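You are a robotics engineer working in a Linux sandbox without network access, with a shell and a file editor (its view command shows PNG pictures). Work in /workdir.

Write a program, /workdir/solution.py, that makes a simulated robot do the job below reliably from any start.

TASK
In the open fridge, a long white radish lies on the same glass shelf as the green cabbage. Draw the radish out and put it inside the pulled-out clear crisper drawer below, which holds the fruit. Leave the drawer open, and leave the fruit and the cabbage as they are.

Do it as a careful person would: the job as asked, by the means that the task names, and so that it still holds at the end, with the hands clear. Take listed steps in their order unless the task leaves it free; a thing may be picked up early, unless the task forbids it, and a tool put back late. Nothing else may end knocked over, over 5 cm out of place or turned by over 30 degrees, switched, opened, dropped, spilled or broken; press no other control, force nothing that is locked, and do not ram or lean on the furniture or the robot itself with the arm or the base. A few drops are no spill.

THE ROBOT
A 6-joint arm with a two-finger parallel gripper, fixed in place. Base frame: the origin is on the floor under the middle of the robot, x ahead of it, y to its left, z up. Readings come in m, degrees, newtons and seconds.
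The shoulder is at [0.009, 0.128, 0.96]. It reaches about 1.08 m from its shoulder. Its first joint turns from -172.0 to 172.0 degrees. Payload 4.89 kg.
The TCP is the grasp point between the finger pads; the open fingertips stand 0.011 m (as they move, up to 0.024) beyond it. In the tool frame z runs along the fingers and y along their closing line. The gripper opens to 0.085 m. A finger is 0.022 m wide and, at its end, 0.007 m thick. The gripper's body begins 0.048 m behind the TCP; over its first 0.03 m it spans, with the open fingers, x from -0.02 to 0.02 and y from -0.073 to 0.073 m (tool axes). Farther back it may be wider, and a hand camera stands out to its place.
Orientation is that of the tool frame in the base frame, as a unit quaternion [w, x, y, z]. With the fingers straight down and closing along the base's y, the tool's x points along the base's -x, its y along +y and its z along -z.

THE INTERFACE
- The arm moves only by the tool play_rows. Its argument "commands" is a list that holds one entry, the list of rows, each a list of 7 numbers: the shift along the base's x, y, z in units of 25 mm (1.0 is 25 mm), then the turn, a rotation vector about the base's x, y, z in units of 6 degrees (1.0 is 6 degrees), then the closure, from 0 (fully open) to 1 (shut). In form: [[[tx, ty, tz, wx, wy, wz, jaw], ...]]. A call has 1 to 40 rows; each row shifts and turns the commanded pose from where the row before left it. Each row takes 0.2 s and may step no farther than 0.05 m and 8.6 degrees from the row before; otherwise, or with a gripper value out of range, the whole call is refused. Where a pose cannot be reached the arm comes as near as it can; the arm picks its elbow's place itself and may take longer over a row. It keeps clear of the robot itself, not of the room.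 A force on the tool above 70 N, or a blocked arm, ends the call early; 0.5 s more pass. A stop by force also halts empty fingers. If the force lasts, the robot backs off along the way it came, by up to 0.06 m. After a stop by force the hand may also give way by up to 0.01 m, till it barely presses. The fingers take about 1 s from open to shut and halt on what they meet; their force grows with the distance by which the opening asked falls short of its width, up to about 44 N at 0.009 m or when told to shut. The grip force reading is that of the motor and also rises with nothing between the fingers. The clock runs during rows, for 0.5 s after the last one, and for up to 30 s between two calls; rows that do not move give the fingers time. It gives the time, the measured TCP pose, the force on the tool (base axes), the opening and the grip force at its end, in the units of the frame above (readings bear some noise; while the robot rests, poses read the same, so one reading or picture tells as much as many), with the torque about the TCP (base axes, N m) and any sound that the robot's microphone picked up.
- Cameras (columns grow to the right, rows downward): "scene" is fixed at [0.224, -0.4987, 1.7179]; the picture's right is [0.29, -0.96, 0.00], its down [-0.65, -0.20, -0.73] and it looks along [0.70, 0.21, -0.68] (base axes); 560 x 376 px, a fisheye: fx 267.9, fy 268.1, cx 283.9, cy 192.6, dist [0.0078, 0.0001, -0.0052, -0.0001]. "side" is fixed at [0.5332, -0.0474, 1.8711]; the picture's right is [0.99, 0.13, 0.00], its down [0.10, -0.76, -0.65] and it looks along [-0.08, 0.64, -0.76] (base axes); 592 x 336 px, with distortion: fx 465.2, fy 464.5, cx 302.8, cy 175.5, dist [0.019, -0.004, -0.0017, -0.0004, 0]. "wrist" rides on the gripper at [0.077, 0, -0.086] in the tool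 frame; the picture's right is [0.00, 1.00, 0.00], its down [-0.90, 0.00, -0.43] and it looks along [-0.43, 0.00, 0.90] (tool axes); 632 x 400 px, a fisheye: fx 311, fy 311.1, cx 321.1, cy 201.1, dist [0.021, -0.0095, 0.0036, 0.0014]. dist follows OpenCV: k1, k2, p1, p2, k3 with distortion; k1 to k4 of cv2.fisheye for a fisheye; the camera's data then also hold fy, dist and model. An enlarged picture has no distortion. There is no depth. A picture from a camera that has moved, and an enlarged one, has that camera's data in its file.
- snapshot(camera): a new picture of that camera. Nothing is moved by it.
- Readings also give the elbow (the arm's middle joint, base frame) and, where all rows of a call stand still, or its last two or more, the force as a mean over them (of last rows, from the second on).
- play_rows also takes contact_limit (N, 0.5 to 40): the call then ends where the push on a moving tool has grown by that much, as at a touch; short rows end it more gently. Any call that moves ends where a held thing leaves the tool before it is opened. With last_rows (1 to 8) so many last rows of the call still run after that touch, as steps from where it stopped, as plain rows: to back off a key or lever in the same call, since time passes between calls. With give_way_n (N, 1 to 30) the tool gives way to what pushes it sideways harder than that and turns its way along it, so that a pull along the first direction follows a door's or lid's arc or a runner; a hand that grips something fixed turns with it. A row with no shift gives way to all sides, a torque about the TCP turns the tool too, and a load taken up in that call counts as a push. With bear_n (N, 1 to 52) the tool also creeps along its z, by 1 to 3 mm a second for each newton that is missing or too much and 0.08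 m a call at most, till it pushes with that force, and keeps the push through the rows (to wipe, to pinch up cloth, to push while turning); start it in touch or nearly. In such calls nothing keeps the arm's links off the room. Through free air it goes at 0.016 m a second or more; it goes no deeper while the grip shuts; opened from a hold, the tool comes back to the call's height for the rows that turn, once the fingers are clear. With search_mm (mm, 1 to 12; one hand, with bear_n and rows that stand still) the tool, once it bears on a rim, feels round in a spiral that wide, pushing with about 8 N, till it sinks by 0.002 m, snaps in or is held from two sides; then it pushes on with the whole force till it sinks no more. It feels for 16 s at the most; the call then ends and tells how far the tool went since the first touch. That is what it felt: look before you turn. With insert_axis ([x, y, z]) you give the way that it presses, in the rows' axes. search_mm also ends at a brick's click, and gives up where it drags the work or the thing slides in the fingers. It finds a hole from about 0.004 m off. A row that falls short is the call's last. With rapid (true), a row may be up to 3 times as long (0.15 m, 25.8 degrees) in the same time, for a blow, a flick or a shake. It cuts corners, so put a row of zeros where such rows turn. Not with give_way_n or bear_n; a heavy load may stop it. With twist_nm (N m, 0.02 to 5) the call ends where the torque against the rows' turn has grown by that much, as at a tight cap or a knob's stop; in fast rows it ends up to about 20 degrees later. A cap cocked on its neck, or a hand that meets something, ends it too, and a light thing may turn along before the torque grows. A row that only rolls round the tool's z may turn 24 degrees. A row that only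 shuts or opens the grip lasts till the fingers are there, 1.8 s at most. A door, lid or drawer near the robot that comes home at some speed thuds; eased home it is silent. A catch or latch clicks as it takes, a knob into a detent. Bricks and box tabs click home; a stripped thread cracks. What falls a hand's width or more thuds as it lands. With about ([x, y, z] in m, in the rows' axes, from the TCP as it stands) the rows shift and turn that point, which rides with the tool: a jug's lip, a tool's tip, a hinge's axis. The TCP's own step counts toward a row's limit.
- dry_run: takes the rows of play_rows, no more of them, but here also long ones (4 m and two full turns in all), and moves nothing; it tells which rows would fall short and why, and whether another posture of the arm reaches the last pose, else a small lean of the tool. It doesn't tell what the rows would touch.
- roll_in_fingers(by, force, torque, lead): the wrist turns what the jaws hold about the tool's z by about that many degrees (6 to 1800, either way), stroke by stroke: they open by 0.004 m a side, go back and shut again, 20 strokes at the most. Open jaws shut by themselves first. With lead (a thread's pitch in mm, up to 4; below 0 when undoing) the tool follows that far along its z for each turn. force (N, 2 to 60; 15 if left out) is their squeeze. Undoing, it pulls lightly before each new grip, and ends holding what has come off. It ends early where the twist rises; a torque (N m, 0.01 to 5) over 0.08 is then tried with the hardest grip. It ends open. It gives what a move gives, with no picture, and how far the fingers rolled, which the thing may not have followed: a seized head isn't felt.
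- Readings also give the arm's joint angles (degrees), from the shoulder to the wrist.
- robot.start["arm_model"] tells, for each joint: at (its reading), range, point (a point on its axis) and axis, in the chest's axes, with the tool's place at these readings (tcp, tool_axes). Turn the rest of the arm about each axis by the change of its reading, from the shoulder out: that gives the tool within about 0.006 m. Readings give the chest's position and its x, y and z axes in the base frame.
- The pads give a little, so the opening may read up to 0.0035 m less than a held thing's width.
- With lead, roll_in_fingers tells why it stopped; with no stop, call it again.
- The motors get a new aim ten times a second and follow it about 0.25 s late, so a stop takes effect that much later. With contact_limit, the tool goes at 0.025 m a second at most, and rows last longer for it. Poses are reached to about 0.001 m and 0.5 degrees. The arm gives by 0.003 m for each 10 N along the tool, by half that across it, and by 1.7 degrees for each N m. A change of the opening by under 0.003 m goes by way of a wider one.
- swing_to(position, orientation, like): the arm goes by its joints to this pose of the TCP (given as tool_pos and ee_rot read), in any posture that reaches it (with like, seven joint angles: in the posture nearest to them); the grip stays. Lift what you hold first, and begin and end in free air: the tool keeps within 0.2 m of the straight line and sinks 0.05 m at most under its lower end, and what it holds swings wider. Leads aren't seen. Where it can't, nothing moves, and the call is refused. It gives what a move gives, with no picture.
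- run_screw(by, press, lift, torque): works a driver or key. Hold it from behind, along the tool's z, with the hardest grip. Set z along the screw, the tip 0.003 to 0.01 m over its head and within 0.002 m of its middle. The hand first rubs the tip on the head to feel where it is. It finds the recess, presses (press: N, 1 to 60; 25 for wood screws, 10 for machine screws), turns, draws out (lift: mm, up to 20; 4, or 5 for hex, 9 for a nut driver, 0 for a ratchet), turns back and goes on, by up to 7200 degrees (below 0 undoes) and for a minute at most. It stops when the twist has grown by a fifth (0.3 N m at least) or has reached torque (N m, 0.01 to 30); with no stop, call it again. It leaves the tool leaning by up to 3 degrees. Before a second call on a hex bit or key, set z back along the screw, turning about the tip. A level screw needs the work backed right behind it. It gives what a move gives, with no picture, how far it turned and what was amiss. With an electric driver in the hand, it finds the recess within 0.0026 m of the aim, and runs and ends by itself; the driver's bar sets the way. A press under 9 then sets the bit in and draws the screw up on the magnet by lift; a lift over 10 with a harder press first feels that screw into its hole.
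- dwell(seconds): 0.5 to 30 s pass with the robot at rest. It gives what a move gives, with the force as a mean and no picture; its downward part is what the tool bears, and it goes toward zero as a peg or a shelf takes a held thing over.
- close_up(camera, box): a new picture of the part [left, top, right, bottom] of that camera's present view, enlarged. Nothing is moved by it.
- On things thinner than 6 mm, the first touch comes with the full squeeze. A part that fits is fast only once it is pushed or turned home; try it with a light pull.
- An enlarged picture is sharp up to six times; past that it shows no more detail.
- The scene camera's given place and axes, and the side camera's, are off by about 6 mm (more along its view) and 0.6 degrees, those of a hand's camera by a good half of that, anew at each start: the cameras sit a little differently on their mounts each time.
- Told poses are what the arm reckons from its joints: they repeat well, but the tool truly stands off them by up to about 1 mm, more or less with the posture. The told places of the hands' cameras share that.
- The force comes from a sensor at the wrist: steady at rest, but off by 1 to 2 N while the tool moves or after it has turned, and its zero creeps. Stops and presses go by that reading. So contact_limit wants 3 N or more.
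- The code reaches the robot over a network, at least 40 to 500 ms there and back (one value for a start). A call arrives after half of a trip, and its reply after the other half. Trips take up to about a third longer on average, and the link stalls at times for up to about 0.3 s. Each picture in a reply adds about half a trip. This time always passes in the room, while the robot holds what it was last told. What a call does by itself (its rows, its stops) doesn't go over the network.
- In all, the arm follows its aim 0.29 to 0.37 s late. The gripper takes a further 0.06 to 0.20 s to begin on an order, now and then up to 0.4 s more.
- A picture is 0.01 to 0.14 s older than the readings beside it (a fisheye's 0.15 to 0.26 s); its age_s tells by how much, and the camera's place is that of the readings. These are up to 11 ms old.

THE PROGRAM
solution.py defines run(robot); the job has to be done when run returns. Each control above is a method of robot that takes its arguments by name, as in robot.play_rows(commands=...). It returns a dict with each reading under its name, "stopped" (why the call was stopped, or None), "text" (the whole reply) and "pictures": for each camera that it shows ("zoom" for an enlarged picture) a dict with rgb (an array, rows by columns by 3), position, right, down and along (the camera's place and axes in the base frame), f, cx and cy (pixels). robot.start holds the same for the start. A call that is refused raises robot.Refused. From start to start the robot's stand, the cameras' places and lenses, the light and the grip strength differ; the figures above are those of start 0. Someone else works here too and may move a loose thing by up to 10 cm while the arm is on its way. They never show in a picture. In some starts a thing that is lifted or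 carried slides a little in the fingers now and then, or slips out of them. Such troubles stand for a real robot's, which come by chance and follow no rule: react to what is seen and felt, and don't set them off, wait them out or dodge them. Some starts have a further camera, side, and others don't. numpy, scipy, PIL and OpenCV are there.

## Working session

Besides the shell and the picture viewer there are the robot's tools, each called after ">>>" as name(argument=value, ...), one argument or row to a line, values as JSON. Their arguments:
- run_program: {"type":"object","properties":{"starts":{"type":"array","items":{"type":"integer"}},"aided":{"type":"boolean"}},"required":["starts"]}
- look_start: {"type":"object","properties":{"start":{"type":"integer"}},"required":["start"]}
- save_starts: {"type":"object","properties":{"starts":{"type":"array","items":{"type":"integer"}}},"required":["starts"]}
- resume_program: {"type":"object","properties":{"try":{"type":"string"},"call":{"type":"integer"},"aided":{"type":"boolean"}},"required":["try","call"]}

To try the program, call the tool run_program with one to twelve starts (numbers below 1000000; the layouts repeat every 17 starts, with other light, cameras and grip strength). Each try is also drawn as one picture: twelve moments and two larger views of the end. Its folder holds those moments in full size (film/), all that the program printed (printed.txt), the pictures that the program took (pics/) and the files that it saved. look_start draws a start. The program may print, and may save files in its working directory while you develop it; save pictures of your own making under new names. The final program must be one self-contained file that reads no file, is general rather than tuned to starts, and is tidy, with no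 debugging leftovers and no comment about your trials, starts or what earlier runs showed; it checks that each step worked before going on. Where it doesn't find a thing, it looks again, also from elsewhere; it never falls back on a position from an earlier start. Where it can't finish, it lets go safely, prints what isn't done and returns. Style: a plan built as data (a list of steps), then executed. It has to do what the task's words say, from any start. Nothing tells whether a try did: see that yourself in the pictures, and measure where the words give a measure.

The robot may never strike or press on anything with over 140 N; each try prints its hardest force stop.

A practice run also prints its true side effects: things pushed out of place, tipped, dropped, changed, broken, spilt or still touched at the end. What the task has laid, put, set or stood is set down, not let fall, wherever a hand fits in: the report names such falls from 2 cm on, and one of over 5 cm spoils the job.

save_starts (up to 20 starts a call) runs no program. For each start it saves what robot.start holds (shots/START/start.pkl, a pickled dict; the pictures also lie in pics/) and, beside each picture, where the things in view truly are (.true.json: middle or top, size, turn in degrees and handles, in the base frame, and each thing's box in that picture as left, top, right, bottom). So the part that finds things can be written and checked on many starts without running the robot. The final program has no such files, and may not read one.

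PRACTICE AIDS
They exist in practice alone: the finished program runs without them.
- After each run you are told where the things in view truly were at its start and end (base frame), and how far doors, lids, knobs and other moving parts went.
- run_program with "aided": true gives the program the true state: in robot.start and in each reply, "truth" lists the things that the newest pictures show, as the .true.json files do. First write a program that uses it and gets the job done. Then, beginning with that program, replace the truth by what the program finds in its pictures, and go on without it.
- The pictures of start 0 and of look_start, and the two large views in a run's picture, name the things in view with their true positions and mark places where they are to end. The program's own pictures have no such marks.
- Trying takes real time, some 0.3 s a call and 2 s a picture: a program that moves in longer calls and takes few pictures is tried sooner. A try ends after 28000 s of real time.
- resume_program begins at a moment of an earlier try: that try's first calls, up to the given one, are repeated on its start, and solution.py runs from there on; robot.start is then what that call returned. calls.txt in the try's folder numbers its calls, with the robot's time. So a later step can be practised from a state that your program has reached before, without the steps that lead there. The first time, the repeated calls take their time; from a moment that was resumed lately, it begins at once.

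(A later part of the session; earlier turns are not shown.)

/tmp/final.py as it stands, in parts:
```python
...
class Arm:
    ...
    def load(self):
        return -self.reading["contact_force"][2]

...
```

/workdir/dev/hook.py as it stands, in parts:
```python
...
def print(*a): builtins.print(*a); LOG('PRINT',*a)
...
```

>>> run_program(
  starts=[73519,208441,391007,466230,512893,640118,777351,830964,905577,18342,154786,299905],
)

```text
start 73519: the program ran to its end; ended at 120 s after 87 calls; force stops 0; side effects: none; picture: runs/024_start73519/film.png
truly, at the start (base frame, m): white radish middle [0.549, 0.546, 1.198], turned -138.0 degrees; crisper top [0.39, 0.461, 0.989], turned -45.0 degrees; crisper drawer middle [0.348, 0.419, 1.049], slid to 0.25 (shut 0.0, open 0.25); orange middle [0.311, 0.376, 1.026], turned 27.0 degrees; orange middle [0.36, 0.323, 1.024], turned 95.0 degrees; lower right door bin middle [0.397, 0.007, 1.302], turned 72.0 degrees; apple middle [0.259, 0.424, 1.021], turned -25.0 degrees; orange middle [0.418, 0.277, 1.023], turned 165.0 degrees; right fridge door middle [0.479, 0.01, 1.337], turned to 117.0 degrees (shut 0.0, open 125.0); upper right door bin middle [0.397, 0.007, 1.507], turned 72.0 degrees; orange middle [0.186, 0.495, 1.023], turned -45.0 degrees; cabbage middle [0.648, 0.48, 1.245], turned -45.0 degrees; leaf scrap middle [0.464, 0.418, 0.982], turned -45.0 degrees; glass shelf middle [0.569, 0.641, 1.367], turned -45.0 degrees; upper left door bin middle [-0.088, 0.498, 1.432], turned -173.0 degrees; glass shelf middle [0.57, 0.641, 1.495], turned -45.0 degrees
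truly, at the end (base frame, m): white radish middle [0.393, 0.453, 1.026], turned 139.0 degrees; crisper top [0.39, 0.461, 0.989], turned -45.0 degrees; crisper drawer middle [0.348, 0.419, 1.049], slid to 0.25 (shut 0.0, open 0.25); orange middle [0.311, 0.376, 1.026], turned 27.0 degrees; apple middle [0.259, 0.424, 1.021], turned -25.0 degrees; orange middle [0.36, 0.323, 1.024], turned 95.0 degrees; orange middle [0.186, 0.496, 1.023], turned -45.0 degrees; orange middle [0.418, 0.277, 1.023], turned 165.0 degrees; glass shelf middle [0.569, 0.641, 1.367], turned -45.0 degrees; cabbage middle [0.648, 0.48, 1.245], turned -45.0 degrees; leaf scrap middle [0.464, 0.418, 0.982], turned -45.0 degrees; glass shelf middle [0.57, 0.641, 1.495], turned -45.0 degrees; left fridge door middle [-0.07, 0.578, 1.336], turned to 128.0 degrees (shut 0.0, open 130.0); upper left door bin middle [-0.088, 0.498, 1.432], turned -173.0 degrees; glass shelf middle [0.579, 0.65, 1.159], turned -45.0 degrees; thermostat dial middle [0.525, 0.592, 1.63], turned to -22.5 degrees (shut -112.0, open 112.0)
truly, parts that move: crisper drawer slides from 0 (shut) to 250 (open) mm: 250 at the start, 250 to 250 on the way, 250 at the end; right fridge door turns from 0 (shut) to 125 (open) degrees: 117 at the start, 117 to 117 on the way, 117 at the end; left fridge door turns from 0 (shut) to 130 (open) degrees: 128 at the start, 128 to 128 on the way, 128 at the end; upper freezer drawer slides from 0 (shut) to 360 (open) mm: 0 at the start, 0 to 0 on the way, 0 at the end; thermostat dial turns from -112 (shut) to 112 (open) degrees: -22.5 at the start, -22.5 to -22.5 on the way, -22.5 at the end
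Done: the radish lies in the open crisper drawer.

start 208441: the program ran to its end; ended at 116 s after 87 calls; force stops 0; side effects: none; picture: runs/024_start208441/film.png
truly, at the start (base frame, m): white radish middle [0.656, 0.581, 1.198], turned -138.0 degrees; crisper top [0.496, 0.497, 0.989], turned -45.0 degrees; upper left door bin middle [0.018, 0.534, 1.432], turned -173.0 degrees; sealing strip middle [-0.104, 0.537, 1.318], turned to 90.0 degrees (shut 0.0, open 90.0); left fridge door middle [0.036, 0.613, 1.336], turned to 128.0 degrees (shut 0.0, open 130.0); lower left door bin middle [0.018, 0.534, 1.077], turned -173.0 degrees
truly, at the end (base frame, m): white radish middle [0.499, 0.493, 1.026], turned 139.0 degrees; crisper top [0.496, 0.497, 0.989], turned -45.0 degrees; crisper drawer middle [0.455, 0.455, 1.049], slid to 0.25 (shut 0.0, open 0.25); orange middle [0.417, 0.412, 1.026], turned 27.0 degrees; apple middle [0.365, 0.459, 1.021], turned -25.0 degrees; orange middle [0.466, 0.358, 1.024], turned 95.0 degrees; orange middle [0.292, 0.531, 1.023], turned -45.0 degrees; orange middle [0.524, 0.313, 1.023], turned 165.0 degrees; glass shelf middle [0.675, 0.676, 1.367], turned -45.0 degrees; cabbage middle [0.754, 0.516, 1.245], turned -45.0 degrees; glass shelf middle [0.676, 0.677, 1.495], turned -45.0 degrees; left fridge door middle [0.036, 0.613, 1.336], turned to 128.0 degrees (shut 0.0, open 130.0); glass shelf middle [0.685, 0.686, 1.159], turned -45.0 degrees; upper left door bin middle [0.018, 0.534, 1.432], turned -173.0 degrees; lower right door bin middle [0.503, 0.042, 1.302], turned 72.0 degrees; right fridge door middle [0.585, 0.045, 1.337], turned to 117.0 degrees (shut 0.0, open 125.0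)
truly, parts that move: sealing strip turns from 0 (shut) to 90 (open) degrees: 90 at the start, 90 to 90 on the way, 90 at the end; left fridge door turns from 0 (shut) to 130 (open) degrees: 128 at the start, 128 to 128 on the way, 128 at the end; crisper drawer slides from 0 (shut) to 250 (open) mm: 250 at the start, 250 to 250 on the way, 250 at the end; right fridge door turns from 0 (shut) to 125 (open) degrees: 117 at the start, 117 to 117 on the way, 117 at the end; upper freezer drawer slides from 0 (shut) to 360 (open) mm: 0 at the start, 0 to 0 on the way, 0 at the end
Done: the radish lies in the open crisper drawer.

start 391007: the program ran to its end; ended at 146 s after 90 calls; force stops 0; side effects: none; picture: runs/024_start391007/film.png
truly, at the start (base frame, m): white radish middle [0.691, 0.546, 1.198], turned -138.0 degrees; crisper top [0.532, 0.461, 0.989], turned -45.0 degrees; lower right door bin middle [0.539, 0.007, 1.302], turned 72.0 degrees; upper right door bin middle [0.539, 0.007, 1.507], turned 72.0 degrees; right fridge door middle [0.621, 0.01, 1.337], turned to 117.0 degrees (shut 0.0, open 125.0)
truly, at the end (base frame, m): white radish middle [0.533, 0.459, 1.026], turned 138.0 degrees; crisper drawer middle [0.49, 0.42, 1.049], slid to 0.25 (shut 0.0, open 0.25); orange middle [0.453, 0.376, 1.026], turned 27.0 degrees; apple middle [0.4, 0.424, 1.021], turned -25.0 degrees; orange middle [0.502, 0.323, 1.024], turned 95.0 degrees; orange middle [0.327, 0.496, 1.023], turned -45.0 degrees; orange middle [0.559, 0.277, 1.023], turned 165.0 degrees; glass shelf middle [0.711, 0.641, 1.367], turned -45.0 degrees; cabbage middle [0.79, 0.48, 1.245], turned -45.0 degrees; leaf scrap middle [0.605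, 0.418, 0.982], turned -45.0 degrees; glass shelf middle [0.711, 0.641, 1.495], turned -45.0 degrees; left fridge door middle [0.072, 0.578, 1.336], turned to 128.0 degrees (shut 0.0, open 130.0); upper left door bin middle [0.054, 0.498, 1.432], turned -173.0 degrees; glass shelf middle [0.721, 0.65, 1.159], turned -45.0 degrees; thermostat dial middle [0.667, 0.592, 1.63], turned to -22.5 degrees (shut -112.0, open 112.0); lower right door bin middle [0.539, 0.007, 1.302], turned 72.0 degrees
truly, parts that move: right fridge door turns from 0 (shut) to 125 (open) degrees: 117 at the start, 117 to 117 on the way, 117 at the end; crisper drawer slides from 0 (shut) to 250 (open) mm: 250 at the start, 250 to 250 on the way, 250 at the end; left fridge door turns from 0 (shut) to 130 (open) degrees: 128 at the start, 128 to 128 on the way, 128 at the end; thermostat dial turns from -112 (shut) to 112 (open) degrees: -22.5 at the start, -22.5 to -22.5 on the way, -22.5 at the end; upper freezer drawer slides from 0 (shut) to 360 (open) mm: 0 at the start, 0 to 0 on the way, 0 at the end
Done: the radish lies in the open crisper drawer.

start 466230: the program ran to its end; ended at 127 s after 90 calls; force stops 0; side effects: none; picture: runs/024_start466230/film.png
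truly, at the start (base frame, m): white radish middle [0.549, 0.546, 1.198], turned -138.0 degrees; crisper top [0.39, 0.461, 0.989], turned -45.0 degrees; upper left door bin middle [-0.088, 0.498, 1.432], turned -173.0 degrees; left fridge door middle [-0.07, 0.578, 1.336], turned to 128.0 degrees (shut 0.0, open 130.0); sealing strip middle [-0.21, 0.502, 1.318], turned to 90.0 degrees (shut 0.0, open 90.0); lower left door bin middle [-0.088, 0.498, 1.077], turned -173.0 degrees
truly, at the end (base frame, m): white radish middle [0.396, 0.466, 1.026], turned 139.0 degrees; crisper top [0.39, 0.461, 0.989], turned -45.0 degrees; crisper drawer middle [0.348, 0.419, 1.049], slid to 0.25 (shut 0.0, open 0.25); orange middle [0.311, 0.376, 1.026], turned 27.0 degrees; apple middle [0.259, 0.424, 1.021], turned -25.0 degrees; orange middle [0.36, 0.323, 1.024], turned 95.0 degrees; orange middle [0.186, 0.496, 1.023], turned -45.0 degrees; orange middle [0.418, 0.277, 1.023], turned 165.0 degrees; leaf scrap middle [0.401, 0.416, 0.982], turned -45.0 degrees; glass shelf middle [0.569, 0.641, 1.367], turned -45.0 degrees; cabbage middle [0.648, 0.48, 1.245], turned -45.0 degrees; leaf scrap middle [0.464, 0.418, 0.982], turned -45.0 degrees; glass shelf middle [0.57, 0.641, 1.495], turned -45.0 degrees; left fridge door middle [-0.07, 0.578, 1.336], turned to 128.0 degrees (shut 0.0, open 130.0); upper left door bin middle [-0.088, 0.498, 1.432], turned -173.0 degrees; glass shelf middle [0.579, 0.65, 1.159], turned -45.0 degrees
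truly, parts that move: left fridge door turns from 0 (shut) to 130 (open) degrees: 128 at the start, 128 to 128 on the way, 128 at the end; sealing strip turns from 0 (shut) to 90 (open) degrees: 90 at the start, 90 to 90 on the way, 90 at the end; crisper drawer slides from 0 (shut) to 250 (open) mm: 250 at the start, 250 to 250 on the way, 250 at the end; right fridge door turns from 0 (shut) to 125 (open) degrees: 117 at the start, 117 to 117 on the way, 117 at the end; upper freezer drawer slides from 0 (shut) to 360 (open) mm: 0 at the start, 0 to 0 on the way, 0 at the end
Done: the radish lies in the open crisper drawer.

start 512893: the program ran to its end; ended at 106 s after 87 calls; force stops 0; side effects: none; picture: runs/024_start512893/film.png
truly, at the start (base frame, m): white radish middle [0.62, 0.546, 1.198], turned -138.0 degrees; crisper top [0.461, 0.461, 0.989], turned -45.0 degrees; upper left door bin middle [-0.017, 0.498, 1.432], turned -173.0 degrees; left fridge door middle [0.001, 0.578, 1.336], turned to 128.0 degrees (shut 0.0, open 130.0); apple middle [0.33, 0.424, 1.021], turned -25.0 degrees; orange middle [0.382, 0.376, 1.026], turned 27.0 degrees; orange middle [0.257, 0.496, 1.023], turned -45.0 degrees; crisper drawer middle [0.419, 0.419, 1.049], slid to 0.25 (shut 0.0, open 0.25); sealing strip middle [-0.139, 0.502, 1.318], turned to 90.0 degrees (shut 0.0, open 90.0); orange middle [0.431, 0.323, 1.024], turned 95.0 degrees; lower right door bin middle [0.468, 0.007, 1.302], turned 72.0 degrees; upper right door bin middle [0.468, 0.007, 1.507], turned 72.0 degrees; lower left door bin middle [-0.017, 0.498, 1.077], turned -173.0 degrees; orange middle [0.489, 0.277, 1.023], turned 165.0 degrees
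truly, at the end (base frame, m): white radish middle [0.461, 0.459, 1.026], turned 139.0 degrees; crisper top [0.461, 0.461, 0.989], turned -45.0 degrees; crisper drawer middle [0.419, 0.42, 1.049], slid to 0.25 (shut 0.0, open 0.25); orange middle [0.382, 0.376, 1.026], turned 27.0 degrees; apple middle [0.33, 0.424, 1.021], turned -25.0 degrees; orange middle [0.431, 0.323, 1.024], turned 95.0 degrees; orange middle [0.257, 0.496, 1.023], turned -45.0 degrees; orange middle [0.489, 0.277, 1.023], turned 165.0 degrees; glass shelf middle [0.64, 0.641, 1.367], turned -45.0 degrees; cabbage middle [0.719, 0.48, 1.245], turned -45.0 degrees; leaf scrap middle [0.535, 0.418, 0.982], turned -45.0 degrees; glass shelf middle [0.641, 0.641, 1.495], turned -45.0 degrees; left fridge door middle [0.001, 0.578, 1.336], turned to 128.0 degrees (shut 0.0, open 130.0); upper left door bin middle [-0.017, 0.498, 1.432], turned -173.0 degrees; glass shelf middle [0.65, 0.65, 1.159], turned -45.0 degrees; thermostat dial middle [0.596, 0.592, 1.63], turned to -22.5 degrees (shut -112.0, open 112.0)
truly, parts that move: left fridge door turns from 0 (shut) to 130 (open) degrees: 128 at the start, 128 to 128 on the way, 128 at the end; crisper drawer slides from 0 (shut) to 250 (open) mm: 250 at the start, 250 to 250 on the way, 250 at the end; sealing strip turns from 0 (shut) to 90 (open) degrees: 90 at the start, 90 to 90 on the way, 90 at the end; right fridge door turns from 0 (shut) to 125 (open) degrees: 117 at the start, 117 to 117 on the way, 117 at the end; upper freezer drawer slides from 0 (shut) to 360 (open) mm: 0 at the start, 0 to 0 on the way, 0 at the end; thermostat dial turns from -112 (shut) to 112 (open) degrees: -22.5 at the start, -22.5 to -22.5 on the way, -22.5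 at the end
Done: the radish lies in the open crisper drawer.

start 640118: the program ran to its end; ended at 119 s after 87 calls; force stops 0; side effects: none; picture: runs/024_start640118/film.png
truly, at the start (base frame, m): white radish middle [0.726, 0.581, 1.198], turned -138.0 degrees; crisper top [0.567, 0.497, 0.989], turned -45.0 degrees; lower right door bin middle [0.574, 0.042, 1.302], turned 72.0 degrees; upper right door bin middle [0.574, 0.042, 1.507], turned 72.0 degrees; right fridge door middle [0.656, 0.045, 1.337], turned to 117.0 degrees (shut 0.0, open 125.0); upper left door bin middle [0.089, 0.534, 1.432], turned -173.0 degrees; orange middle [0.488, 0.412, 1.026], turned 27.0 degrees; orange middle [0.537, 0.358, 1.024], turned 95.0 degrees; apple middle [0.436, 0.459, 1.021], turned -25.0 degrees; crisper drawer middle [0.525, 0.455, 1.049], slid to 0.25 (shut 0.0, open 0.25); orange middle [0.595, 0.313, 1.023], turned 165.0 degrees; left fridge door middle [0.107, 0.613, 1.336], turned to 128.0 degrees (shut 0.0, open 130.0); orange middle [0.363, 0.531, 1.023], turned -45.0 degrees
truly, at the end (base frame, m): white radish middle [0.571, 0.492, 1.026], turned 139.0 degrees; crisper top [0.567, 0.497, 0.989], turned -45.0 degrees; crisper drawer middle [0.525, 0.455, 1.049], slid to 0.25 (shut 0.0, open 0.25); orange middle [0.488, 0.412, 1.026], turned 27.0 degrees; apple middle [0.436, 0.459, 1.021], turned -25.0 degrees; orange middle [0.537, 0.358, 1.024], turned 95.0 degrees; orange middle [0.363, 0.531, 1.023], turned -45.0 degrees; orange middle [0.595, 0.313, 1.023], turned 165.0 degrees; glass shelf middle [0.746, 0.676, 1.367], turned -45.0 degrees; cabbage middle [0.825, 0.516, 1.245], turned -45.0 degrees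; leaf scrap middle [0.641, 0.453, 0.982], turned -45.0 degrees; glass shelf middle [0.747, 0.677, 1.495], turned -45.0 degrees; left fridge door middle [0.107, 0.613, 1.336], turned to 128.0 degrees (shut 0.0, open 130.0); upper left door bin middle [0.089, 0.534, 1.432], turned -173.0 degrees; glass shelf middle [0.756, 0.686, 1.159], turned -45.0 degrees; lower right door bin middle [0.574, 0.042, 1.302], turned 72.0 degrees
truly, parts that move: right fridge door turns from 0 (shut) to 125 (open) degrees: 117 at the start, 117 to 117 on the way, 117 at the end; crisper drawer slides from 0 (shut) to 250 (open) mm: 250 at the start, 250 to 250 on the way, 250 at the end; left fridge door turns from 0 (shut) to 130 (open) degrees: 128 at the start, 128 to 128 on the way, 128 at the end; sealing strip turns from 0 (shut) to 90 (open) degrees: 90 at the start, 90 to 90 on the way, 90 at the end; upper freezer drawer slides from 0 (shut) to 360 (open) mm: 0 at the start, 0 to 0 on the way, 0 at the end
Done: the radish lies in the open crisper drawer.

start 777351: the program ran to its end; ended at 108 s after 90 calls; force stops 0; side effects: none; picture: runs/024_start777351/film.png
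truly, at the start (base frame, m): white radish middle [0.62, 0.546, 1.198], turned -138.0 degrees; crisper top [0.461, 0.461, 0.989], turned -45.0 degrees; upper left door bin middle [-0.017, 0.498, 1.432], turned -173.0 degrees; left fridge door middle [0.001, 0.578, 1.336], turned to 128.0 degrees (shut 0.0, open 130.0); sealing strip middle [-0.139, 0.502, 1.318], turned to 90.0 degrees (shut 0.0, open 90.0); apple middle [0.33, 0.424, 1.021], turned -25.0 degrees; orange middle [0.257, 0.496, 1.023], turned -45.0 degrees; orange middle [0.382, 0.376, 1.026], turned 27.0 degrees; crisper drawer middle [0.419, 0.419, 1.049], slid to 0.25 (shut 0.0, open 0.25); lower left door bin middle [-0.017, 0.498, 1.077], turned -173.0 degrees; orange middle [0.431, 0.323, 1.024], turned 95.0 degrees
truly, at the end (base frame, m): white radish middle [0.453, 0.453, 1.026], turned 139.0 degrees; crisper top [0.461, 0.461, 0.989], turned -45.0 degrees; crisper drawer middle [0.419, 0.42, 1.049], slid to 0.25 (shut 0.0, open 0.25); orange middle [0.382, 0.376, 1.026], turned 27.0 degrees; apple middle [0.33, 0.424, 1.021], turned -25.0 degrees; orange middle [0.431, 0.323, 1.024], turned 95.0 degrees; orange middle [0.257, 0.496, 1.023], turned -45.0 degrees; orange middle [0.489, 0.277, 1.023], turned 165.0 degrees; glass shelf middle [0.64, 0.641, 1.367], turned -45.0 degrees; cabbage middle [0.719, 0.48, 1.245], turned -45.0 degrees; left fridge door middle [0.001, 0.578, 1.336], turned to 128.0 degrees (shut 0.0, open 130.0); glass shelf middle [0.641, 0.641, 1.495], turned -45.0 degrees; upper left door bin middle [-0.017, 0.498, 1.432], turned -173.0 degrees; glass shelf middle [0.65, 0.65, 1.159], turned -45.0 degrees; thermostat dial middle [0.596, 0.592, 1.63], turned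 to -22.5 degrees (shut -112.0, open 112.0); lower right door bin middle [0.468, 0.007, 1.302], turned 72.0 degrees
truly, parts that move: left fridge door turns from 0 (shut) to 130 (open) degrees: 128 at the start, 128 to 128 on the way, 128 at the end; sealing strip turns from 0 (shut) to 90 (open) degrees: 90 at the start, 90 to 90 on the way, 90 at the end; crisper drawer slides from 0 (shut) to 250 (open) mm: 250 at the start, 250 to 250 on the way, 250 at the end; right fridge door turns from 0 (shut) to 125 (open) degrees: 117 at the start, 117 to 117 on the way, 117 at the end; upper freezer drawer slides from 0 (shut) to 360 (open) mm: 0 at the start, 0 to 0 on the way, 0 at the end; thermostat dial turns from -112 (shut) to 112 (open) degrees: -22.5 at the start, -22.5 to -22.5 on the way, -22.5 at the end
Done: the radish lies in the open crisper drawer.

start 830964: the program ran to its end; ended at 146 s after 117 calls; force stops 0; side effects: none; picture: runs/024_start830964/film.png
truly, at the start (base frame, m): white radish middle [0.656, 0.581, 1.198], turned -138.0 degrees; crisper top [0.496, 0.497, 0.989], turned -45.0 degrees; lower right door bin middle [0.503, 0.042, 1.302], turned 72.0 degrees; upper right door bin middle [0.503, 0.042, 1.507], turned 72.0 degrees; right fridge door middle [0.585, 0.045, 1.337], turned to 117.0 degrees (shut 0.0, open 125.0); orange middle [0.466, 0.358, 1.024], turned 95.0 degrees; orange middle [0.524, 0.313, 1.023], turned 165.0 degrees; orange middle [0.417, 0.412, 1.026], turned 27.0 degrees; crisper drawer middle [0.455, 0.455, 1.049], slid to 0.25 (shut 0.0, open 0.25); apple middle [0.365, 0.459, 1.021], turned -25.0 degrees
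truly, at the end (base frame, m): white radish middle [0.497, 0.496, 1.021], turned 133.0 degrees; crisper top [0.496, 0.497, 0.989], turned -45.0 degrees; crisper drawer middle [0.455, 0.455, 1.049], slid to 0.25 (shut 0.0, open 0.25); orange middle [0.417, 0.411, 1.026], turned 27.0 degrees; apple middle [0.365, 0.459, 1.02], turned -26.0 degrees; orange middle [0.466, 0.358, 1.024], turned 95.0 degrees; orange middle [0.292, 0.531, 1.023], turned -45.0 degrees; orange middle [0.524, 0.313, 1.023], turned 165.0 degrees; leaf scrap middle [0.507, 0.452, 0.982], turned -45.0 degrees; glass shelf middle [0.675, 0.676, 1.367], turned -45.0 degrees; cabbage middle [0.754, 0.516, 1.245], turned -45.0 degrees; leaf scrap middle [0.57, 0.453, 0.982], turned -45.0 degrees; left fridge door middle [0.036, 0.613, 1.336], turned to 128.0 degrees (shut 0.0, open 130.0); glass shelf middle [0.676, 0.677, 1.495], turned -45.0 degrees; upper left door bin middle [0.018, 0.534, 1.432], turned -173.0 degrees; glass shelf middle [0.685, 0.686, 1.159], turned -45.0 degrees
truly, parts that move: right fridge door turns from 0 (shut) to 125 (open) degrees: 117 at the start, 117 to 117 on the way, 117 at the end; crisper drawer slides from 0 (shut) to 250 (open) mm: 250 at the start, 249.7 to 250 on the way, 250 at the end; left fridge door turns from 0 (shut) to 130 (open) degrees: 128 at the start, 128 to 128 on the way, 128 at the end; thermostat dial turns from -112 (shut) to 112 (open) degrees: -22.5 at the start, -22.5 to -22.5 on the way, -22.5 at the end; upper freezer drawer slides from 0 (shut) to 360 (open) mm: 0 at the start, 0 to 0 on the way, 0 at the end
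Could not carry it over the drawer: the radish slipped out of the fingers.
Done: the radish lies in the open crisper drawer.

start 905577: the program ran to its end; ended at 141 s after 89 calls; force stops 0; side effects: none; picture: runs/024_start905577/film.png
truly, at the start (base frame, m): white radish middle [0.656, 0.581, 1.198], turned -138.0 degrees; crisper top [0.496, 0.497, 0.989], turned -45.0 degrees; upper right door bin middle [0.503, 0.042, 1.507], turned 72.0 degrees; lower right door bin middle [0.503, 0.042, 1.302], turned 72.0 degrees; right fridge door middle [0.585, 0.045, 1.337], turned to 117.0 degrees (shut 0.0, open 125.0)
truly, at the end (base frame, m): white radish middle [0.548, 0.443, 1.026], turned 146.0 degrees; crisper top [0.496, 0.497, 0.989], turned -45.0 degrees; crisper drawer middle [0.455, 0.455, 1.049], slid to 0.2499 (shut 0.0, open 0.25); orange middle [0.417, 0.412, 1.026], turned 27.0 degrees; apple middle [0.365, 0.459, 1.02], turned -25.0 degrees; orange middle [0.466, 0.358, 1.024], turned 95.0 degrees; orange middle [0.292, 0.531, 1.023], turned -45.0 degrees; orange middle [0.524, 0.313, 1.023], turned 165.0 degrees; glass shelf middle [0.675, 0.676, 1.367], turned -45.0 degrees; cabbage middle [0.754, 0.516, 1.245], turned -45.0 degrees; glass shelf middle [0.676, 0.677, 1.495], turned -45.0 degrees; left fridge door middle [0.036, 0.613, 1.336], turned to 128.0 degrees (shut 0.0, open 130.0); upper left door bin middle [0.018, 0.534, 1.432], turned -173.0 degrees; glass shelf middle [0.686, 0.686, 1.159], turned -45.0 degrees; lower right door bin middle [0.503, 0.042, 1.302], turned 72.0 degrees; right fridge door middle [0.585, 0.045, 1.337], turned to 117.0 degrees (shut 0.0, open 125.0)
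truly, parts that move: right fridge door turns from 0 (shut) to 125 (open) degrees: 117 at the start, 117 to 117 on the way, 117 at the end; left fridge door turns from 0 (shut) to 130 (open) degrees: 128 at the start, 128 to 128 on the way, 128 at the end; crisper drawer slides from 0 (shut) to 250 (open) mm: 250 at the start, 249.9 to 250 on the way, 249.9 at the end; upper freezer drawer slides from 0 (shut) to 360 (open) mm: 0 at the start, 0 to 0 on the way, 0 at the end
The radish slid in the fingers and now slopes by 73 degrees.
Done: the radish lies in the open crisper drawer.

start 18342: the program ran to its end; ended at 105 s after 87 calls; force stops 0; side effects: none; picture: runs/024_start18342/film.png
truly, at the start (base frame, m): white radish middle [0.549, 0.546, 1.198], turned -138.0 degrees; crisper top [0.39, 0.461, 0.989], turned -45.0 degrees; orange middle [0.311, 0.376, 1.026], turned 27.0 degrees; crisper drawer middle [0.348, 0.419, 1.049], slid to 0.25 (shut 0.0, open 0.25); orange middle [0.36, 0.323, 1.024], turned 95.0 degrees; lower right door bin middle [0.397, 0.007, 1.302], turned 72.0 degrees; apple middle [0.259, 0.424, 1.021], turned -25.0 degrees; upper right door bin middle [0.397, 0.007, 1.507], turned 72.0 degrees; orange middle [0.418, 0.277, 1.023], turned 165.0 degrees; orange middle [0.186, 0.495, 1.023], turned -45.0 degrees; right fridge door middle [0.479, 0.01, 1.337], turned to 117.0 degrees (shut 0.0, open 125.0); upper left door bin middle [-0.088, 0.498, 1.432], turned -173.0 degrees; left fridge door middle [-0.07, 0.578, 1.336], turned to 128.0 degrees (shut 0.0, open 130.0); leaf scrap middle [0.464, 0.418, 0.982], turned -45.0 degrees
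truly, at the end (base frame, m): white radish middle [0.393, 0.458, 1.026], turned 139.0 degrees; crisper top [0.39, 0.461, 0.989], turned -45.0 degrees; crisper drawer middle [0.348, 0.42, 1.049], slid to 0.2499 (shut 0.0, open 0.25); orange middle [0.311, 0.376, 1.026], turned 27.0 degrees; apple middle [0.259, 0.424, 1.021], turned -25.0 degrees; orange middle [0.36, 0.323, 1.024], turned 95.0 degrees; orange middle [0.186, 0.496, 1.023], turned -45.0 degrees; orange middle [0.418, 0.277, 1.023], turned 165.0 degrees; glass shelf middle [0.569, 0.641, 1.367], turned -45.0 degrees; cabbage middle [0.648, 0.48, 1.245], turned -45.0 degrees; leaf scrap middle [0.464, 0.418, 0.982], turned -45.0 degrees; glass shelf middle [0.57, 0.641, 1.495], turned -45.0 degrees; left fridge door middle [-0.07, 0.578, 1.336], turned to 128.0 degrees (shut 0.0, open 130.0); glass shelf middle [0.579, 0.65, 1.159], turned -45.0 degrees; upper left door bin middle [-0.088, 0.498, 1.432], turned -173.0 degrees; thermostat dial middle [0.525, 0.592, 1.63], turned to -22.5 degrees (shut -112.0, open 112.0)
truly, parts that move: crisper drawer slides from 0 (shut) to 250 (open) mm: 250 at the start, 249.9 to 250 on the way, 249.9 at the end; right fridge door turns from 0 (shut) to 125 (open) degrees: 117 at the start, 117 to 117 on the way, 117 at the end; left fridge door turns from 0 (shut) to 130 (open) degrees: 128 at the start, 128 to 128 on the way, 128 at the end; upper freezer drawer slides from 0 (shut) to 360 (open) mm: 0 at the start, 0 to 0 on the way, 0 at the end; thermostat dial turns from -112 (shut) to 112 (open) degrees: -22.5 at the start, -22.5 to -22.5 on the way, -22.5 at the end
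Done: the radish lies in the open crisper drawer.

start 154786: the program ran to its end; ended at 171 s after 123 calls; force stops 0; side effects: radish was dropped, not set down; white radish was let fall 18 cm into its place; picture: runs/024_start154786/film.png
truly, at the start (base frame, m): white radish middle [0.691, 0.546, 1.198], turned -138.0 degrees; crisper top [0.532, 0.461, 0.989], turned -45.0 degrees; upper left door bin middle [0.054, 0.498, 1.432], turned -173.0 degrees; sealing strip middle [-0.069, 0.502, 1.318], turned to 90.0 degrees (shut 0.0, open 90.0); left fridge door middle [0.072, 0.578, 1.336], turned to 128.0 degrees (shut 0.0, open 130.0); lower left door bin middle [0.054, 0.498, 1.077], turned -173.0 degrees
truly, at the end (base frame, m): white radish middle [0.529, 0.462, 1.027], turned 138.0 degrees; crisper top [0.533, 0.462, 0.989], turned -45.0 degrees; crisper drawer middle [0.491, 0.42, 1.049], slid to 0.2485 (shut 0.0, open 0.25); orange middle [0.454, 0.377, 1.026], turned 27.0 degrees; apple middle [0.402, 0.425, 1.02], turned -25.0 degrees; orange middle [0.503, 0.324, 1.024], turned 95.0 degrees; orange middle [0.329, 0.496, 1.023], turned -45.0 degrees; orange middle [0.561, 0.278, 1.023], turned 165.0 degrees; glass shelf middle [0.711, 0.64, 1.367], turned -45.0 degrees; cabbage middle [0.79, 0.48, 1.245], turned -45.0 degrees; leaf scrap middle [0.605, 0.418, 0.982], turned -45.0 degrees; left fridge door middle [0.072, 0.578, 1.336], turned to 128.0 degrees (shut 0.0, open 130.0); upper left door bin middle [0.054, 0.498, 1.432], turned -173.0 degrees; glass shelf middle [0.721, 0.65, 1.159], turned -45.0 degrees; lower right door bin middle [0.539, 0.007, 1.302], turned 72.0 degrees
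truly, parts that move: sealing strip turns from 0 (shut) to 90 (open) degrees: 90 at the start, 90 to 90 on the way, 90 at the end; left fridge door turns from 0 (shut) to 130 (open) degrees: 128 at the start, 128 to 128 on the way, 128 at the end; crisper drawer slides from 0 (shut) to 250 (open) mm: 250 at the start, 248.5 to 250 on the way, 248.5 at the end; right fridge door turns from 0 (shut) to 125 (open) degrees: 117 at the start, 117 to 117 on the way, 117 at the end; upper freezer drawer slides from 0 (shut) to 360 (open) mm: 0 at the start, 0 to 0 on the way, 0 at the end
Could not carry it over the drawer: the radish slipped out of the fingers.
Done: the radish lies in the open crisper drawer.

start 299905: the program ran to its end; ended at 109 s after 87 calls; force stops 0; side effects: none; picture: runs/024_start299905/film.png
truly, at the start (base frame, m): white radish middle [0.585, 0.581, 1.198], turned -138.0 degrees; crisper top [0.426, 0.496, 0.989], turned -45.0 degrees; upper left door bin middle [-0.052, 0.534, 1.432], turned -173.0 degrees; left fridge door middle [-0.034, 0.613, 1.336], turned to 128.0 degrees (shut 0.0, open 130.0); sealing strip middle [-0.175, 0.537, 1.318], turned to 90.0 degrees (shut 0.0, open 90.0); orange middle [0.222, 0.531, 1.023], turned -45.0 degrees; apple middle [0.294, 0.459, 1.021], turned -25.0 degrees; lower left door bin middle [-0.052, 0.534, 1.077], turned -173.0 degrees; orange middle [0.347, 0.411, 1.026], turned 27.0 degrees; crisper drawer middle [0.384, 0.455, 1.049], slid to 0.25 (shut 0.0, open 0.25); orange middle [0.396, 0.358, 1.024], turned 95.0 degrees
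truly, at the end (base frame, m): white radish middle [0.432, 0.49, 1.026], turned 139.0 degrees; crisper top [0.426, 0.496, 0.989], turned -45.0 degrees; crisper drawer middle [0.384, 0.455, 1.049], slid to 0.25 (shut 0.0, open 0.25); orange middle [0.347, 0.411, 1.026], turned 27.0 degrees; apple middle [0.294, 0.459, 1.021], turned -25.0 degrees; orange middle [0.396, 0.358, 1.024], turned 95.0 degrees; orange middle [0.222, 0.531, 1.023], turned -45.0 degrees; orange middle [0.453, 0.312, 1.023], turned 165.0 degrees; leaf scrap middle [0.436, 0.451, 0.982], turned -45.0 degrees; glass shelf middle [0.605, 0.676, 1.367], turned -45.0 degrees; cabbage middle [0.684, 0.515, 1.245], turned -45.0 degrees; leaf crumb middle [0.452, 0.535, 0.982], turned -45.0 degrees; leaf scrap middle [0.499, 0.453, 0.982], turned -45.0 degrees; glass shelf middle [0.606, 0.676, 1.495], turned -45.0 degrees; left fridge door middle [-0.034, 0.613, 1.336], turned to 128.0 degrees (shut 0.0, open 130.0); upper left door bin middle [-0.052, 0.534, 1.432], turned -173.0 degrees
truly, parts that move: left fridge door turns from 0 (shut) to 130 (open) degrees: 128 at the start, 128 to 128 on the way, 128 at the end; sealing strip turns from 0 (shut) to 90 (open) degrees: 90 at the start, 90 to 90 on the way, 90 at the end; crisper drawer slides from 0 (shut) to 250 (open) mm: 250 at the start, 250 to 250 on the way, 250 at the end; right fridge door turns from 0 (shut) to 125 (open) degrees: 117 at the start, 117 to 117 on the way, 117 at the end; upper freezer drawer slides from 0 (shut) to 360 (open) mm: 0 at the start, 0 to 0 on the way, 0 at the end
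Done: the radish lies in the open crisper drawer.
```

```bash
cd /workdir && python - <<'E'
from PIL import Image
import glob,json
W,H=380,240
runs=['024_start830964','024_start154786','024_start905577']
m=Image.new('RGB',(4*W,3*H))
for j,r in enumerate(runs):
    ps=sorted(glob.glob(f'runs/{r}/pics/*_wrist.png'))
    zs=[json.load(open(p[:-3]+'json'))['position'][2] for p in ps]
    print(r,[(p[-13:-10],round(z,3)) for p,z in zip(ps,zs)][7:18])
    import numpy as np
    fr=[ (lambda a:((a[...,0]-a[...,2])>0.25*a[...,0]).mean())(np.asarray(Image.open(p).convert('RGB'),float)) for p in ps]
    k=[i for i in range(10,len(ps)) if fr[i]>0.35][0]
    for i,p in enumerate(ps[k:k+4]): m.paste(Image.open(p).convert('RGB').resize((W,H)),(i*W,j*H))
    print(ps[k])
m.save('m.png')
E
for r in 024_start830964 024_start154786 024_start905577 019_start1212; do echo $r; sed -n 45,64p runs/$r/calls.txt | sed 's/ s play_rows/P/; s/ s snapshot/S/; s/ s dry_run/D/' | tr '\n' ';'; echo; done; grep -B4 -A3 "slid in" runs/017_start40/log.txt | cut -c1-150 | head -30
```

```text
024_start830964 [('033', 1.282), ('038', 1.218), ('047', 1.288), ('052', 1.277), ('058', 1.244), ('063', 1.244), ('073', 1.384), ('078', 1.369), ('082', 1.372), ('087', 1.362), ('091', 1.321)]
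runs/024_start830964/pics/058_wrist.png
024_start154786 [('033', 1.282), ('038', 1.218), ('047', 1.286), ('052', 1.279), ('058', 1.243), ('064', 1.242), ('067', 1.242), ('078', 1.383), ('082', 1.367), ('087', 1.37), ('091', 1.36)]
runs/024_start154786/pics/058_wrist.png
024_start905577 [('033', 1.282), ('038', 1.218), ('047', 1.288), ('052', 1.282), ('058', 1.247), ('063', 1.249), ('068', 1.249), ('072', 1.249), ('076', 1.249), ('079', 1.224), ('083', 1.202)]
runs/024_start905577/pics/058_wrist.png
024_start830964
45 60.7P;46 62.8P;47 64.2P;48 65.3P;49 65.5S;50 66.9D;51 69.8P;52 70.8P;53 71.0S;54 73.7P;55 75.9P;56 76.0D;57 80.0P;58 80.2D;59 82.6P;60 83.6P;61 83.8S;62 84.0D;63 85.4P;64 86.4P;
024_start154786
45 70.5P;46 72.8P;47 74.4P;48 75.4P;49 75.6S;50 77.0D;51 79.8P;52 80.8P;53 81.0S;54 84.6P;55 85.7P;56 85.9S;57 89.3P;58 91.5P;59 91.8D;60 95.9P;61 96.1D;62 100.1P;63 101.2P;64 101.4S;
024_start905577
45 70.0P;46 72.1P;47 73.6P;48 74.7P;49 75.0S;50 76.3D;51 78.7P;52 79.8P;53 80.0S;54 82.2D;55 84.9P;56 85.9P;57 86.1S;58 89.3P;59 90.4P;60 90.6S;61 93.4P;62 94.5P;63 94.7S;64 97.0P;
019_start1212
45 55.3P;46 57.2P;47 58.7P;48 59.7P;49 59.8S;50 60.9D;51 63.6P;52 64.5P;53 64.6S;54 66.6D;55 68.7P;56 69.6P;57 69.7S;58 72.1P;59 73.0P;60 73.1S;61 75.5P;62 76.5P;63 76.6S;64 79.6P;
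  choose 30 ok (13, 4, np.float64(5.2), ['[-49.  -9.  51.] p59 h-8', '[-33. -51.  51.] p59 h-20', '[ -12. -109.   51.] p59 h-53', '[ -10. -114.   51.]
   t 109.1 5 [-33. -51.  50.] p59 h-20 F [-0.2  0.6 -2.4] w 0.0733 31.5  
        TRUE white radish [-29. -55.  20.] (-146.0, 42)
   find_held_radish #18 mid [-32. -52.  23.] head -15 slope 44 hf 95 0.98
PRINT The radish slid in the fingers and now slopes by 44 degrees.
  choose 30 ok (19, 4, np.float64(9.8), ['[-33. -51.  49.] p59 h-20', '[-32. -77.  49.] p59 h-31', '[ -32. -112.   49.] p59 h-59', '[ -32. -115.   49.
   t 113.9 4 [-32. -77.  48.] p59 h-31 F [ 0.6  0.4 -2.9] w 0.0733 32.0  
        TRUE white radish [-29. -81.  18.] (-157.0, 42)
```

View /workdir/m.png

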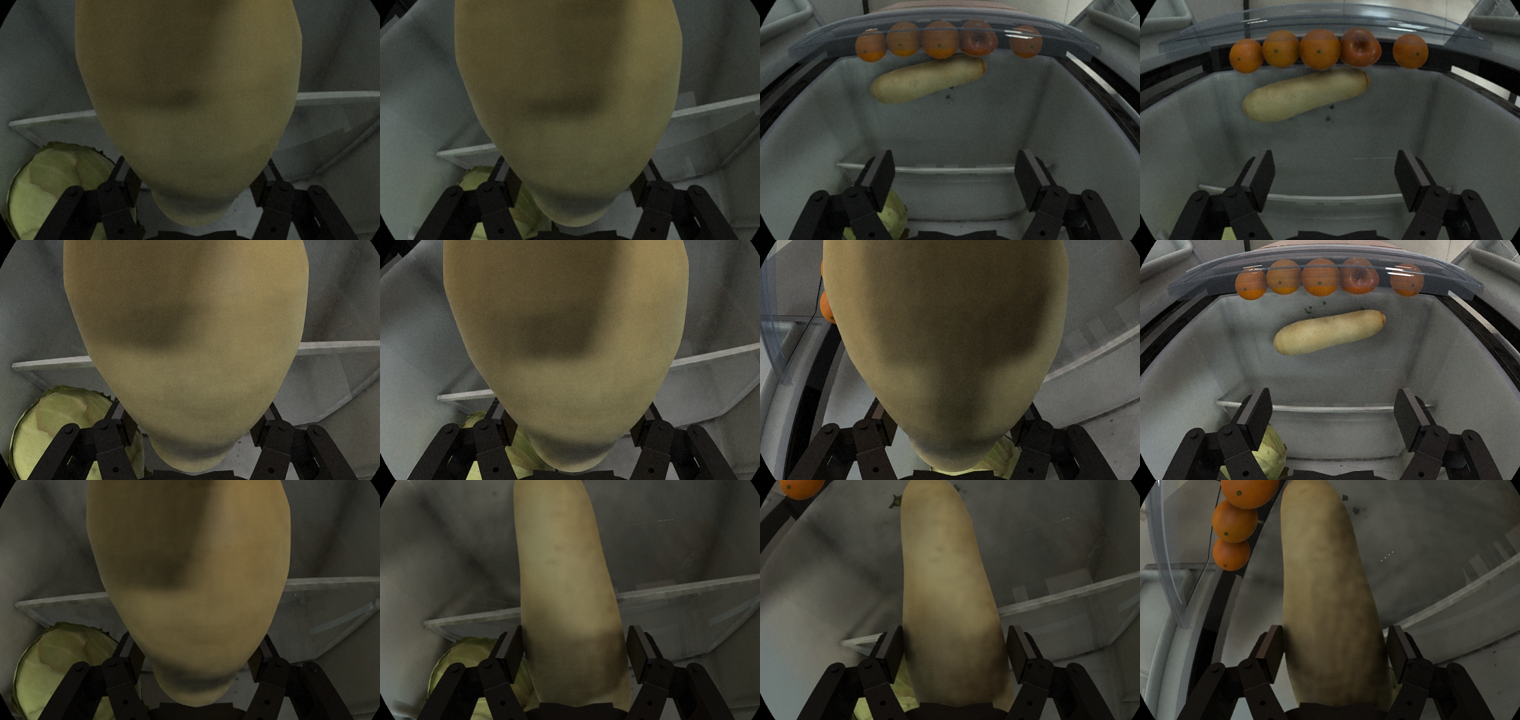

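```bash
cd /workdir && cat > solution.py <<'E'
def run(robot):
    print("\n".join(l for l in robot.start["text"].split("\n") if not l.startswith(("joint","chest","head","elbow"))))
E
```

```text
(no output)
```

>>> resume_program(
  try="024_start830964",
  call=54,
)

```text
start 830964: the program ran to its end; ended at 74 s after 0 calls; force stops 0; side effects: radish was dropped, not set down; white radish was let fall 17 cm into its place; picture: runs/025_start830964/film.png
truly, at the start (base frame, m): white radish middle [0.656, 0.581, 1.198], turned -138.0 degrees; crisper top [0.496, 0.497, 0.989], turned -45.0 degrees; lower right door bin middle [0.503, 0.042, 1.302], turned 72.0 degrees; upper right door bin middle [0.503, 0.042, 1.507], turned 72.0 degrees; right fridge door middle [0.585, 0.045, 1.337], turned to 117.0 degrees (shut 0.0, open 125.0); orange middle [0.466, 0.358, 1.024], turned 95.0 degrees; orange middle [0.524, 0.313, 1.023], turned 165.0 degrees; orange middle [0.417, 0.412, 1.026], turned 27.0 degrees; crisper drawer middle [0.455, 0.455, 1.049], slid to 0.25 (shut 0.0, open 0.25); apple middle [0.365, 0.459, 1.021], turned -25.0 degrees
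truly, at the end (base frame, m): white radish middle [0.506, 0.452, 1.021], turned 147.0 degrees; crisper top [0.496, 0.497, 0.989], turned -45.0 degrees; crisper drawer middle [0.455, 0.455, 1.049], slid to 0.2497 (shut 0.0, open 0.25); leaf crumb middle [0.497, 0.521, 0.982], turned -45.0 degrees; leaf crumb middle [0.522, 0.535, 0.982], turned -45.0 degrees; orange middle [0.418, 0.412, 1.026], turned 27.0 degrees; leaf scrap middle [0.507, 0.452, 0.982], turned -45.0 degrees; cabbage middle [0.754, 0.516, 1.245], turned -45.0 degrees; glass shelf middle [0.685, 0.686, 1.159], turned -45.0 degrees; apple middle [0.365, 0.46, 1.02], turned -26.0 degrees; leaf scrap middle [0.57, 0.453, 0.982], turned -45.0 degrees; leaf scrap middle [0.412, 0.537, 0.982], turned -45.0 degrees; orange middle [0.466, 0.358, 1.024], turned 95.0 degrees; glass shelf middle [0.675, 0.676, 1.367], turned -45.0 degrees; orange middle [0.524, 0.313, 1.023], turned 165.0 degrees; orange middle [0.292, 0.531, 1.023], turned -45.0 degrees
truly, parts that move: right fridge door turns from 0 (shut) to 125 (open) degrees: 117 at the start, 117 to 117 on the way, 117 at the end; crisper drawer slides from 0 (shut) to 250 (open) mm: 250 at the start, 249.7 to 250 on the way, 249.7 at the end; left fridge door turns from 0 (shut) to 130 (open) degrees: 128 at the start, 128 to 128 on the way, 128 at the end; thermostat dial turns from -112 (shut) to 112 (open) degrees: -22.5 at the start, -22.5 to -22.5 on the way, -22.5 at the end
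t: 73.7
tool_pos: [0.5094, 0.5222, 1.214]
ee_rot: [0.285, -0.038, 0.958, 0.014]
contact_force: [-0.7, 1.2, -0.3]
ft_torque: [-0.11, -0.1, -0.07]
gripper_width: 0.0
finger_force: 10.0
stopped in row 7: the held thing left the tool; the commanded pose is now the measured one
```

>>> resume_program(
  try="024_start154786",
  call=57,
)

```text
start 154786: the program ran to its end; ended at 89 s after 0 calls; force stops 0; side effects: radish was dropped, not set down; white radish was let fall 18 cm into its place; picture: runs/026_start154786/film.png
truly, at the start (base frame, m): white radish middle [0.691, 0.546, 1.198], turned -138.0 degrees; crisper top [0.532, 0.461, 0.989], turned -45.0 degrees; upper left door bin middle [0.054, 0.498, 1.432], turned -173.0 degrees; sealing strip middle [-0.069, 0.502, 1.318], turned to 90.0 degrees (shut 0.0, open 90.0); left fridge door middle [0.072, 0.578, 1.336], turned to 128.0 degrees (shut 0.0, open 130.0); lower left door bin middle [0.054, 0.498, 1.077], turned -173.0 degrees
truly, at the end (base frame, m): white radish middle [0.533, 0.471, 1.027], turned 151.0 degrees; crisper top [0.532, 0.461, 0.989], turned -45.0 degrees; crisper drawer middle [0.49, 0.419, 1.049], slid to 0.25 (shut 0.0, open 0.25); orange middle [0.453, 0.376, 1.026], turned 27.0 degrees; apple middle [0.401, 0.424, 1.021], turned -25.0 degrees; leaf crumb middle [0.502, 0.431, 0.981], turned -45.0 degrees; leaf crumb middle [0.558, 0.499, 0.982], turned -45.0 degrees; orange middle [0.502, 0.323, 1.024], turned 95.0 degrees; leaf scrap middle [0.605, 0.418, 0.982], turned -45.0 degrees; orange middle [0.559, 0.277, 1.023], turned 165.0 degrees; cabbage middle [0.79, 0.48, 1.245], turned -45.0 degrees; orange middle [0.328, 0.495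, 1.023], turned -45.0 degrees; glass shelf middle [0.721, 0.65, 1.159], turned -45.0 degrees; glass shelf middle [0.711, 0.64, 1.367], turned -45.0 degrees
truly, parts that move: sealing strip turns from 0 (shut) to 90 (open) degrees: 90 at the start, 90 to 90 on the way, 90 at the end; left fridge door turns from 0 (shut) to 130 (open) degrees: 128 at the start, 128 to 128 on the way, 128 at the end; crisper drawer slides from 0 (shut) to 250 (open) mm: 250 at the start, 250 to 250 on the way, 250 at the end; right fridge door turns from 0 (shut) to 125 (open) degrees: 117 at the start, 117 to 117 on the way, 117 at the end
t: 89.3
tool_pos: [0.5235, 0.4653, 1.2082]
ee_rot: [0.247, 0.369, 0.89, -0.1]
contact_force: [-1.3, -0.6, 0.7]
ft_torque: [0.13, -0.14, 0.13]
gripper_width: 0.0
finger_force: 11.1
heard: thud
stopped in row 10: the held thing left the tool; the commanded pose is now the measured one
```

```bash
cd /workdir && cp dev/clean_v1.py solution.py && cat > dev/t11.py <<'E'
import glob,json,sys,numpy as np,cv2
from PIL import Image
from scipy.ndimage import binary_fill_holes
for r in sorted(sum([glob.glob(f'runs/{a}_*') for a in sys.argv[1:]],[])):
    ps=sorted(glob.glob(f'{r}/pics/*_wrist.png'))
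    out=[]
    im=np.log(np.asarray(Image.open(ps[4]).convert('RGB'),float)+6); w=np.median(im[...,1]-im[...,2])
    for p in ps[10:]:
        im=np.log(cv2.GaussianBlur(np.asarray(Image.open(p).convert('RGB'),np.float32),(0,0),2)+6)
        m=(im[...,1]-im[...,2]-w)>0.155
        row=m[230]; c=316
        if not row[c]: continue
        a=c-np.argmin(row[c::-1]); b=c+np.argmin(row[c:])
        out.append(int(b-a))
    print(r[5:],out[:14])
E
python dev/t11.py 019 024; grep -c . runs/01[0-6]_*/log.txt | head -0; ls runs | sed 's/_start.*//' | uniq -c | tr '\n' ' '
```

```text
019_start101 [124, 396, 394, 400, 399, 399, 399, 201, 199]
019_start1010 [116, 319, 316, 317, 317, 316, 346, 433, 317]
019_start1111 [113, 283, 282, 282, 282, 410, 410, 465, 269]
019_start1212 [119, 337, 174, 172, 169, 170, 215, 258, 176, 179]
019_start202 [122, 358, 352, 118, 230, 228, 232, 229, 232, 231]
019_start303 [121, 358, 354, 359, 356, 357, 366, 461, 357]
019_start404 [120, 370, 368, 370, 367, 368, 387, 491, 367]
019_start505 [126, 433, 429, 438, 434, 436, 436, 205, 205]
019_start606 [120, 364, 360, 363, 361, 362, 379, 461, 363]
019_start707 [115, 318, 317, 316, 315, 317, 343, 442, 314]
019_start808 [115, 313, 311, 312, 312, 312, 340, 432, 312]
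019_start909 [124, 397, 394, 399, 396, 398, 396, 483, 449]
024_start154786 [115, 303, 301, 300, 116, 216, 215, 218, 205, 202, 206]
024_start18342 [119, 335, 333, 335, 333, 335, 367, 457, 332]
024_start208441 [114, 303, 301, 303, 301, 296, 315, 410, 252]
024_start299905 [118, 324, 321, 324, 324, 322, 345, 440, 325]
024_start391007 [110, 275, 275, 274, 275, 276, 314, 388, 277, 276]
024_start466230 [116, 313, 311, 312, 313, 311, 334, 431, 443, 316]
024_start512893 [114, 309, 307, 306, 306, 305, 320, 400, 309]
024_start640118 [115, 323, 320, 321, 320, 320, 348, 428, 326]
024_start73519 [126, 386, 383, 389, 400, 401, 400, 466, 169]
024_start777351 [125, 380, 377, 383, 379, 380, 379, 415, 470, 163]
024_start830964 [112, 284, 284, 109, 214, 233, 234, 235, 231]
024_start905577 [108, 254, 166, 163, 159, 159, 159, 176, 174]
      1 002       1 003       2 006       1 007       1 008      12 009       1 010      10 011       1 012       3 013      12 014       6 015       6 016       6 017       6 018      12 019       1 020       1 021       1 022       1 023      12 024       1 025       1 026 
```

```bash
cd /workdir && python - <<'E'
from PIL import Image
import glob,json,numpy as np
W,H=316,200
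runs=['024_start830964','024_start154786']
m=Image.new('RGB',(4*W,4*H))
for j,r in enumerate(runs):
    ps=sorted(glob.glob(f'runs/{r}/pics/*_wrist.png'))
    J=[json.load(open(p[:-3]+'json')) for p in ps]
    low=[(p,c) for p,c in zip(ps,J) if c['position'][2]<1.21]
    for i,(p,c) in enumerate(low[:8]):
        al,dn=np.array(c['along']),np.array(c['down'])
        x=-0.43*al-0.9*dn; z=0.9*al-0.43*dn
        tcp=np.array(c['position'])-0.077*x+0.086*z
        print(r,p[-13:-10],tcp.round(3),'pitch',round(np.degrees(np.arcsin(-z[2]/np.linalg.norm(z)))))
        m.paste(Image.open(p).convert('RGB').resize((W,H)),((i%4)*W,(2*j+i//4)*H))
m.save('m.png')
E
sed -n 84,112p runs/024_start154786/calls.txt | sed 's/ s play_rows/P/; s/ s snapshot/S/; s/ s dry_run/D/' | tr '\n' ';'
```

```text
024_start830964 099 [0.504 0.447 1.105] pitch 90
024_start830964 105 [0.505 0.449 1.039] pitch 90
024_start830964 110 [0.501 0.467 1.039] pitch 89
024_start830964 113 [0.496 0.492 1.039] pitch 89
024_start830964 117 [0.495 0.494 1.04 ] pitch 89
024_start830964 120 [0.495 0.495 1.026] pitch 89
024_start154786 103 [0.523 0.48  1.102] pitch 80
024_start154786 109 [0.537 0.476 1.038] pitch 80
024_start154786 114 [0.535 0.471 1.087] pitch 80
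024_start154786 117 [0.531 0.461 1.087] pitch 80
024_start154786 120 [0.531 0.461 1.087] pitch 80
024_start154786 124 [0.531 0.463 1.052] pitch 80
024_start154786 127 [0.53  0.464 1.028] pitch 80
84 119.7P;85 120.8P;86 121.0S;87 125.2P;88 127.3P;89 128.9P;90 129.9P;91 130.1S;92 131.9D;93 135.0P;94 136.1P;95 136.3S;96 137.8P;97 138.9P;98 139.1S;99 140.5P;100 141.6P;101 141.8S;102 144.3P;103 145.4P;104 145.6S;105 149.7P;106 150.7P;107 150.9S;108 152.6P;109 153.9P;110 154.2D;111 158.2P;112 158.5D;
```

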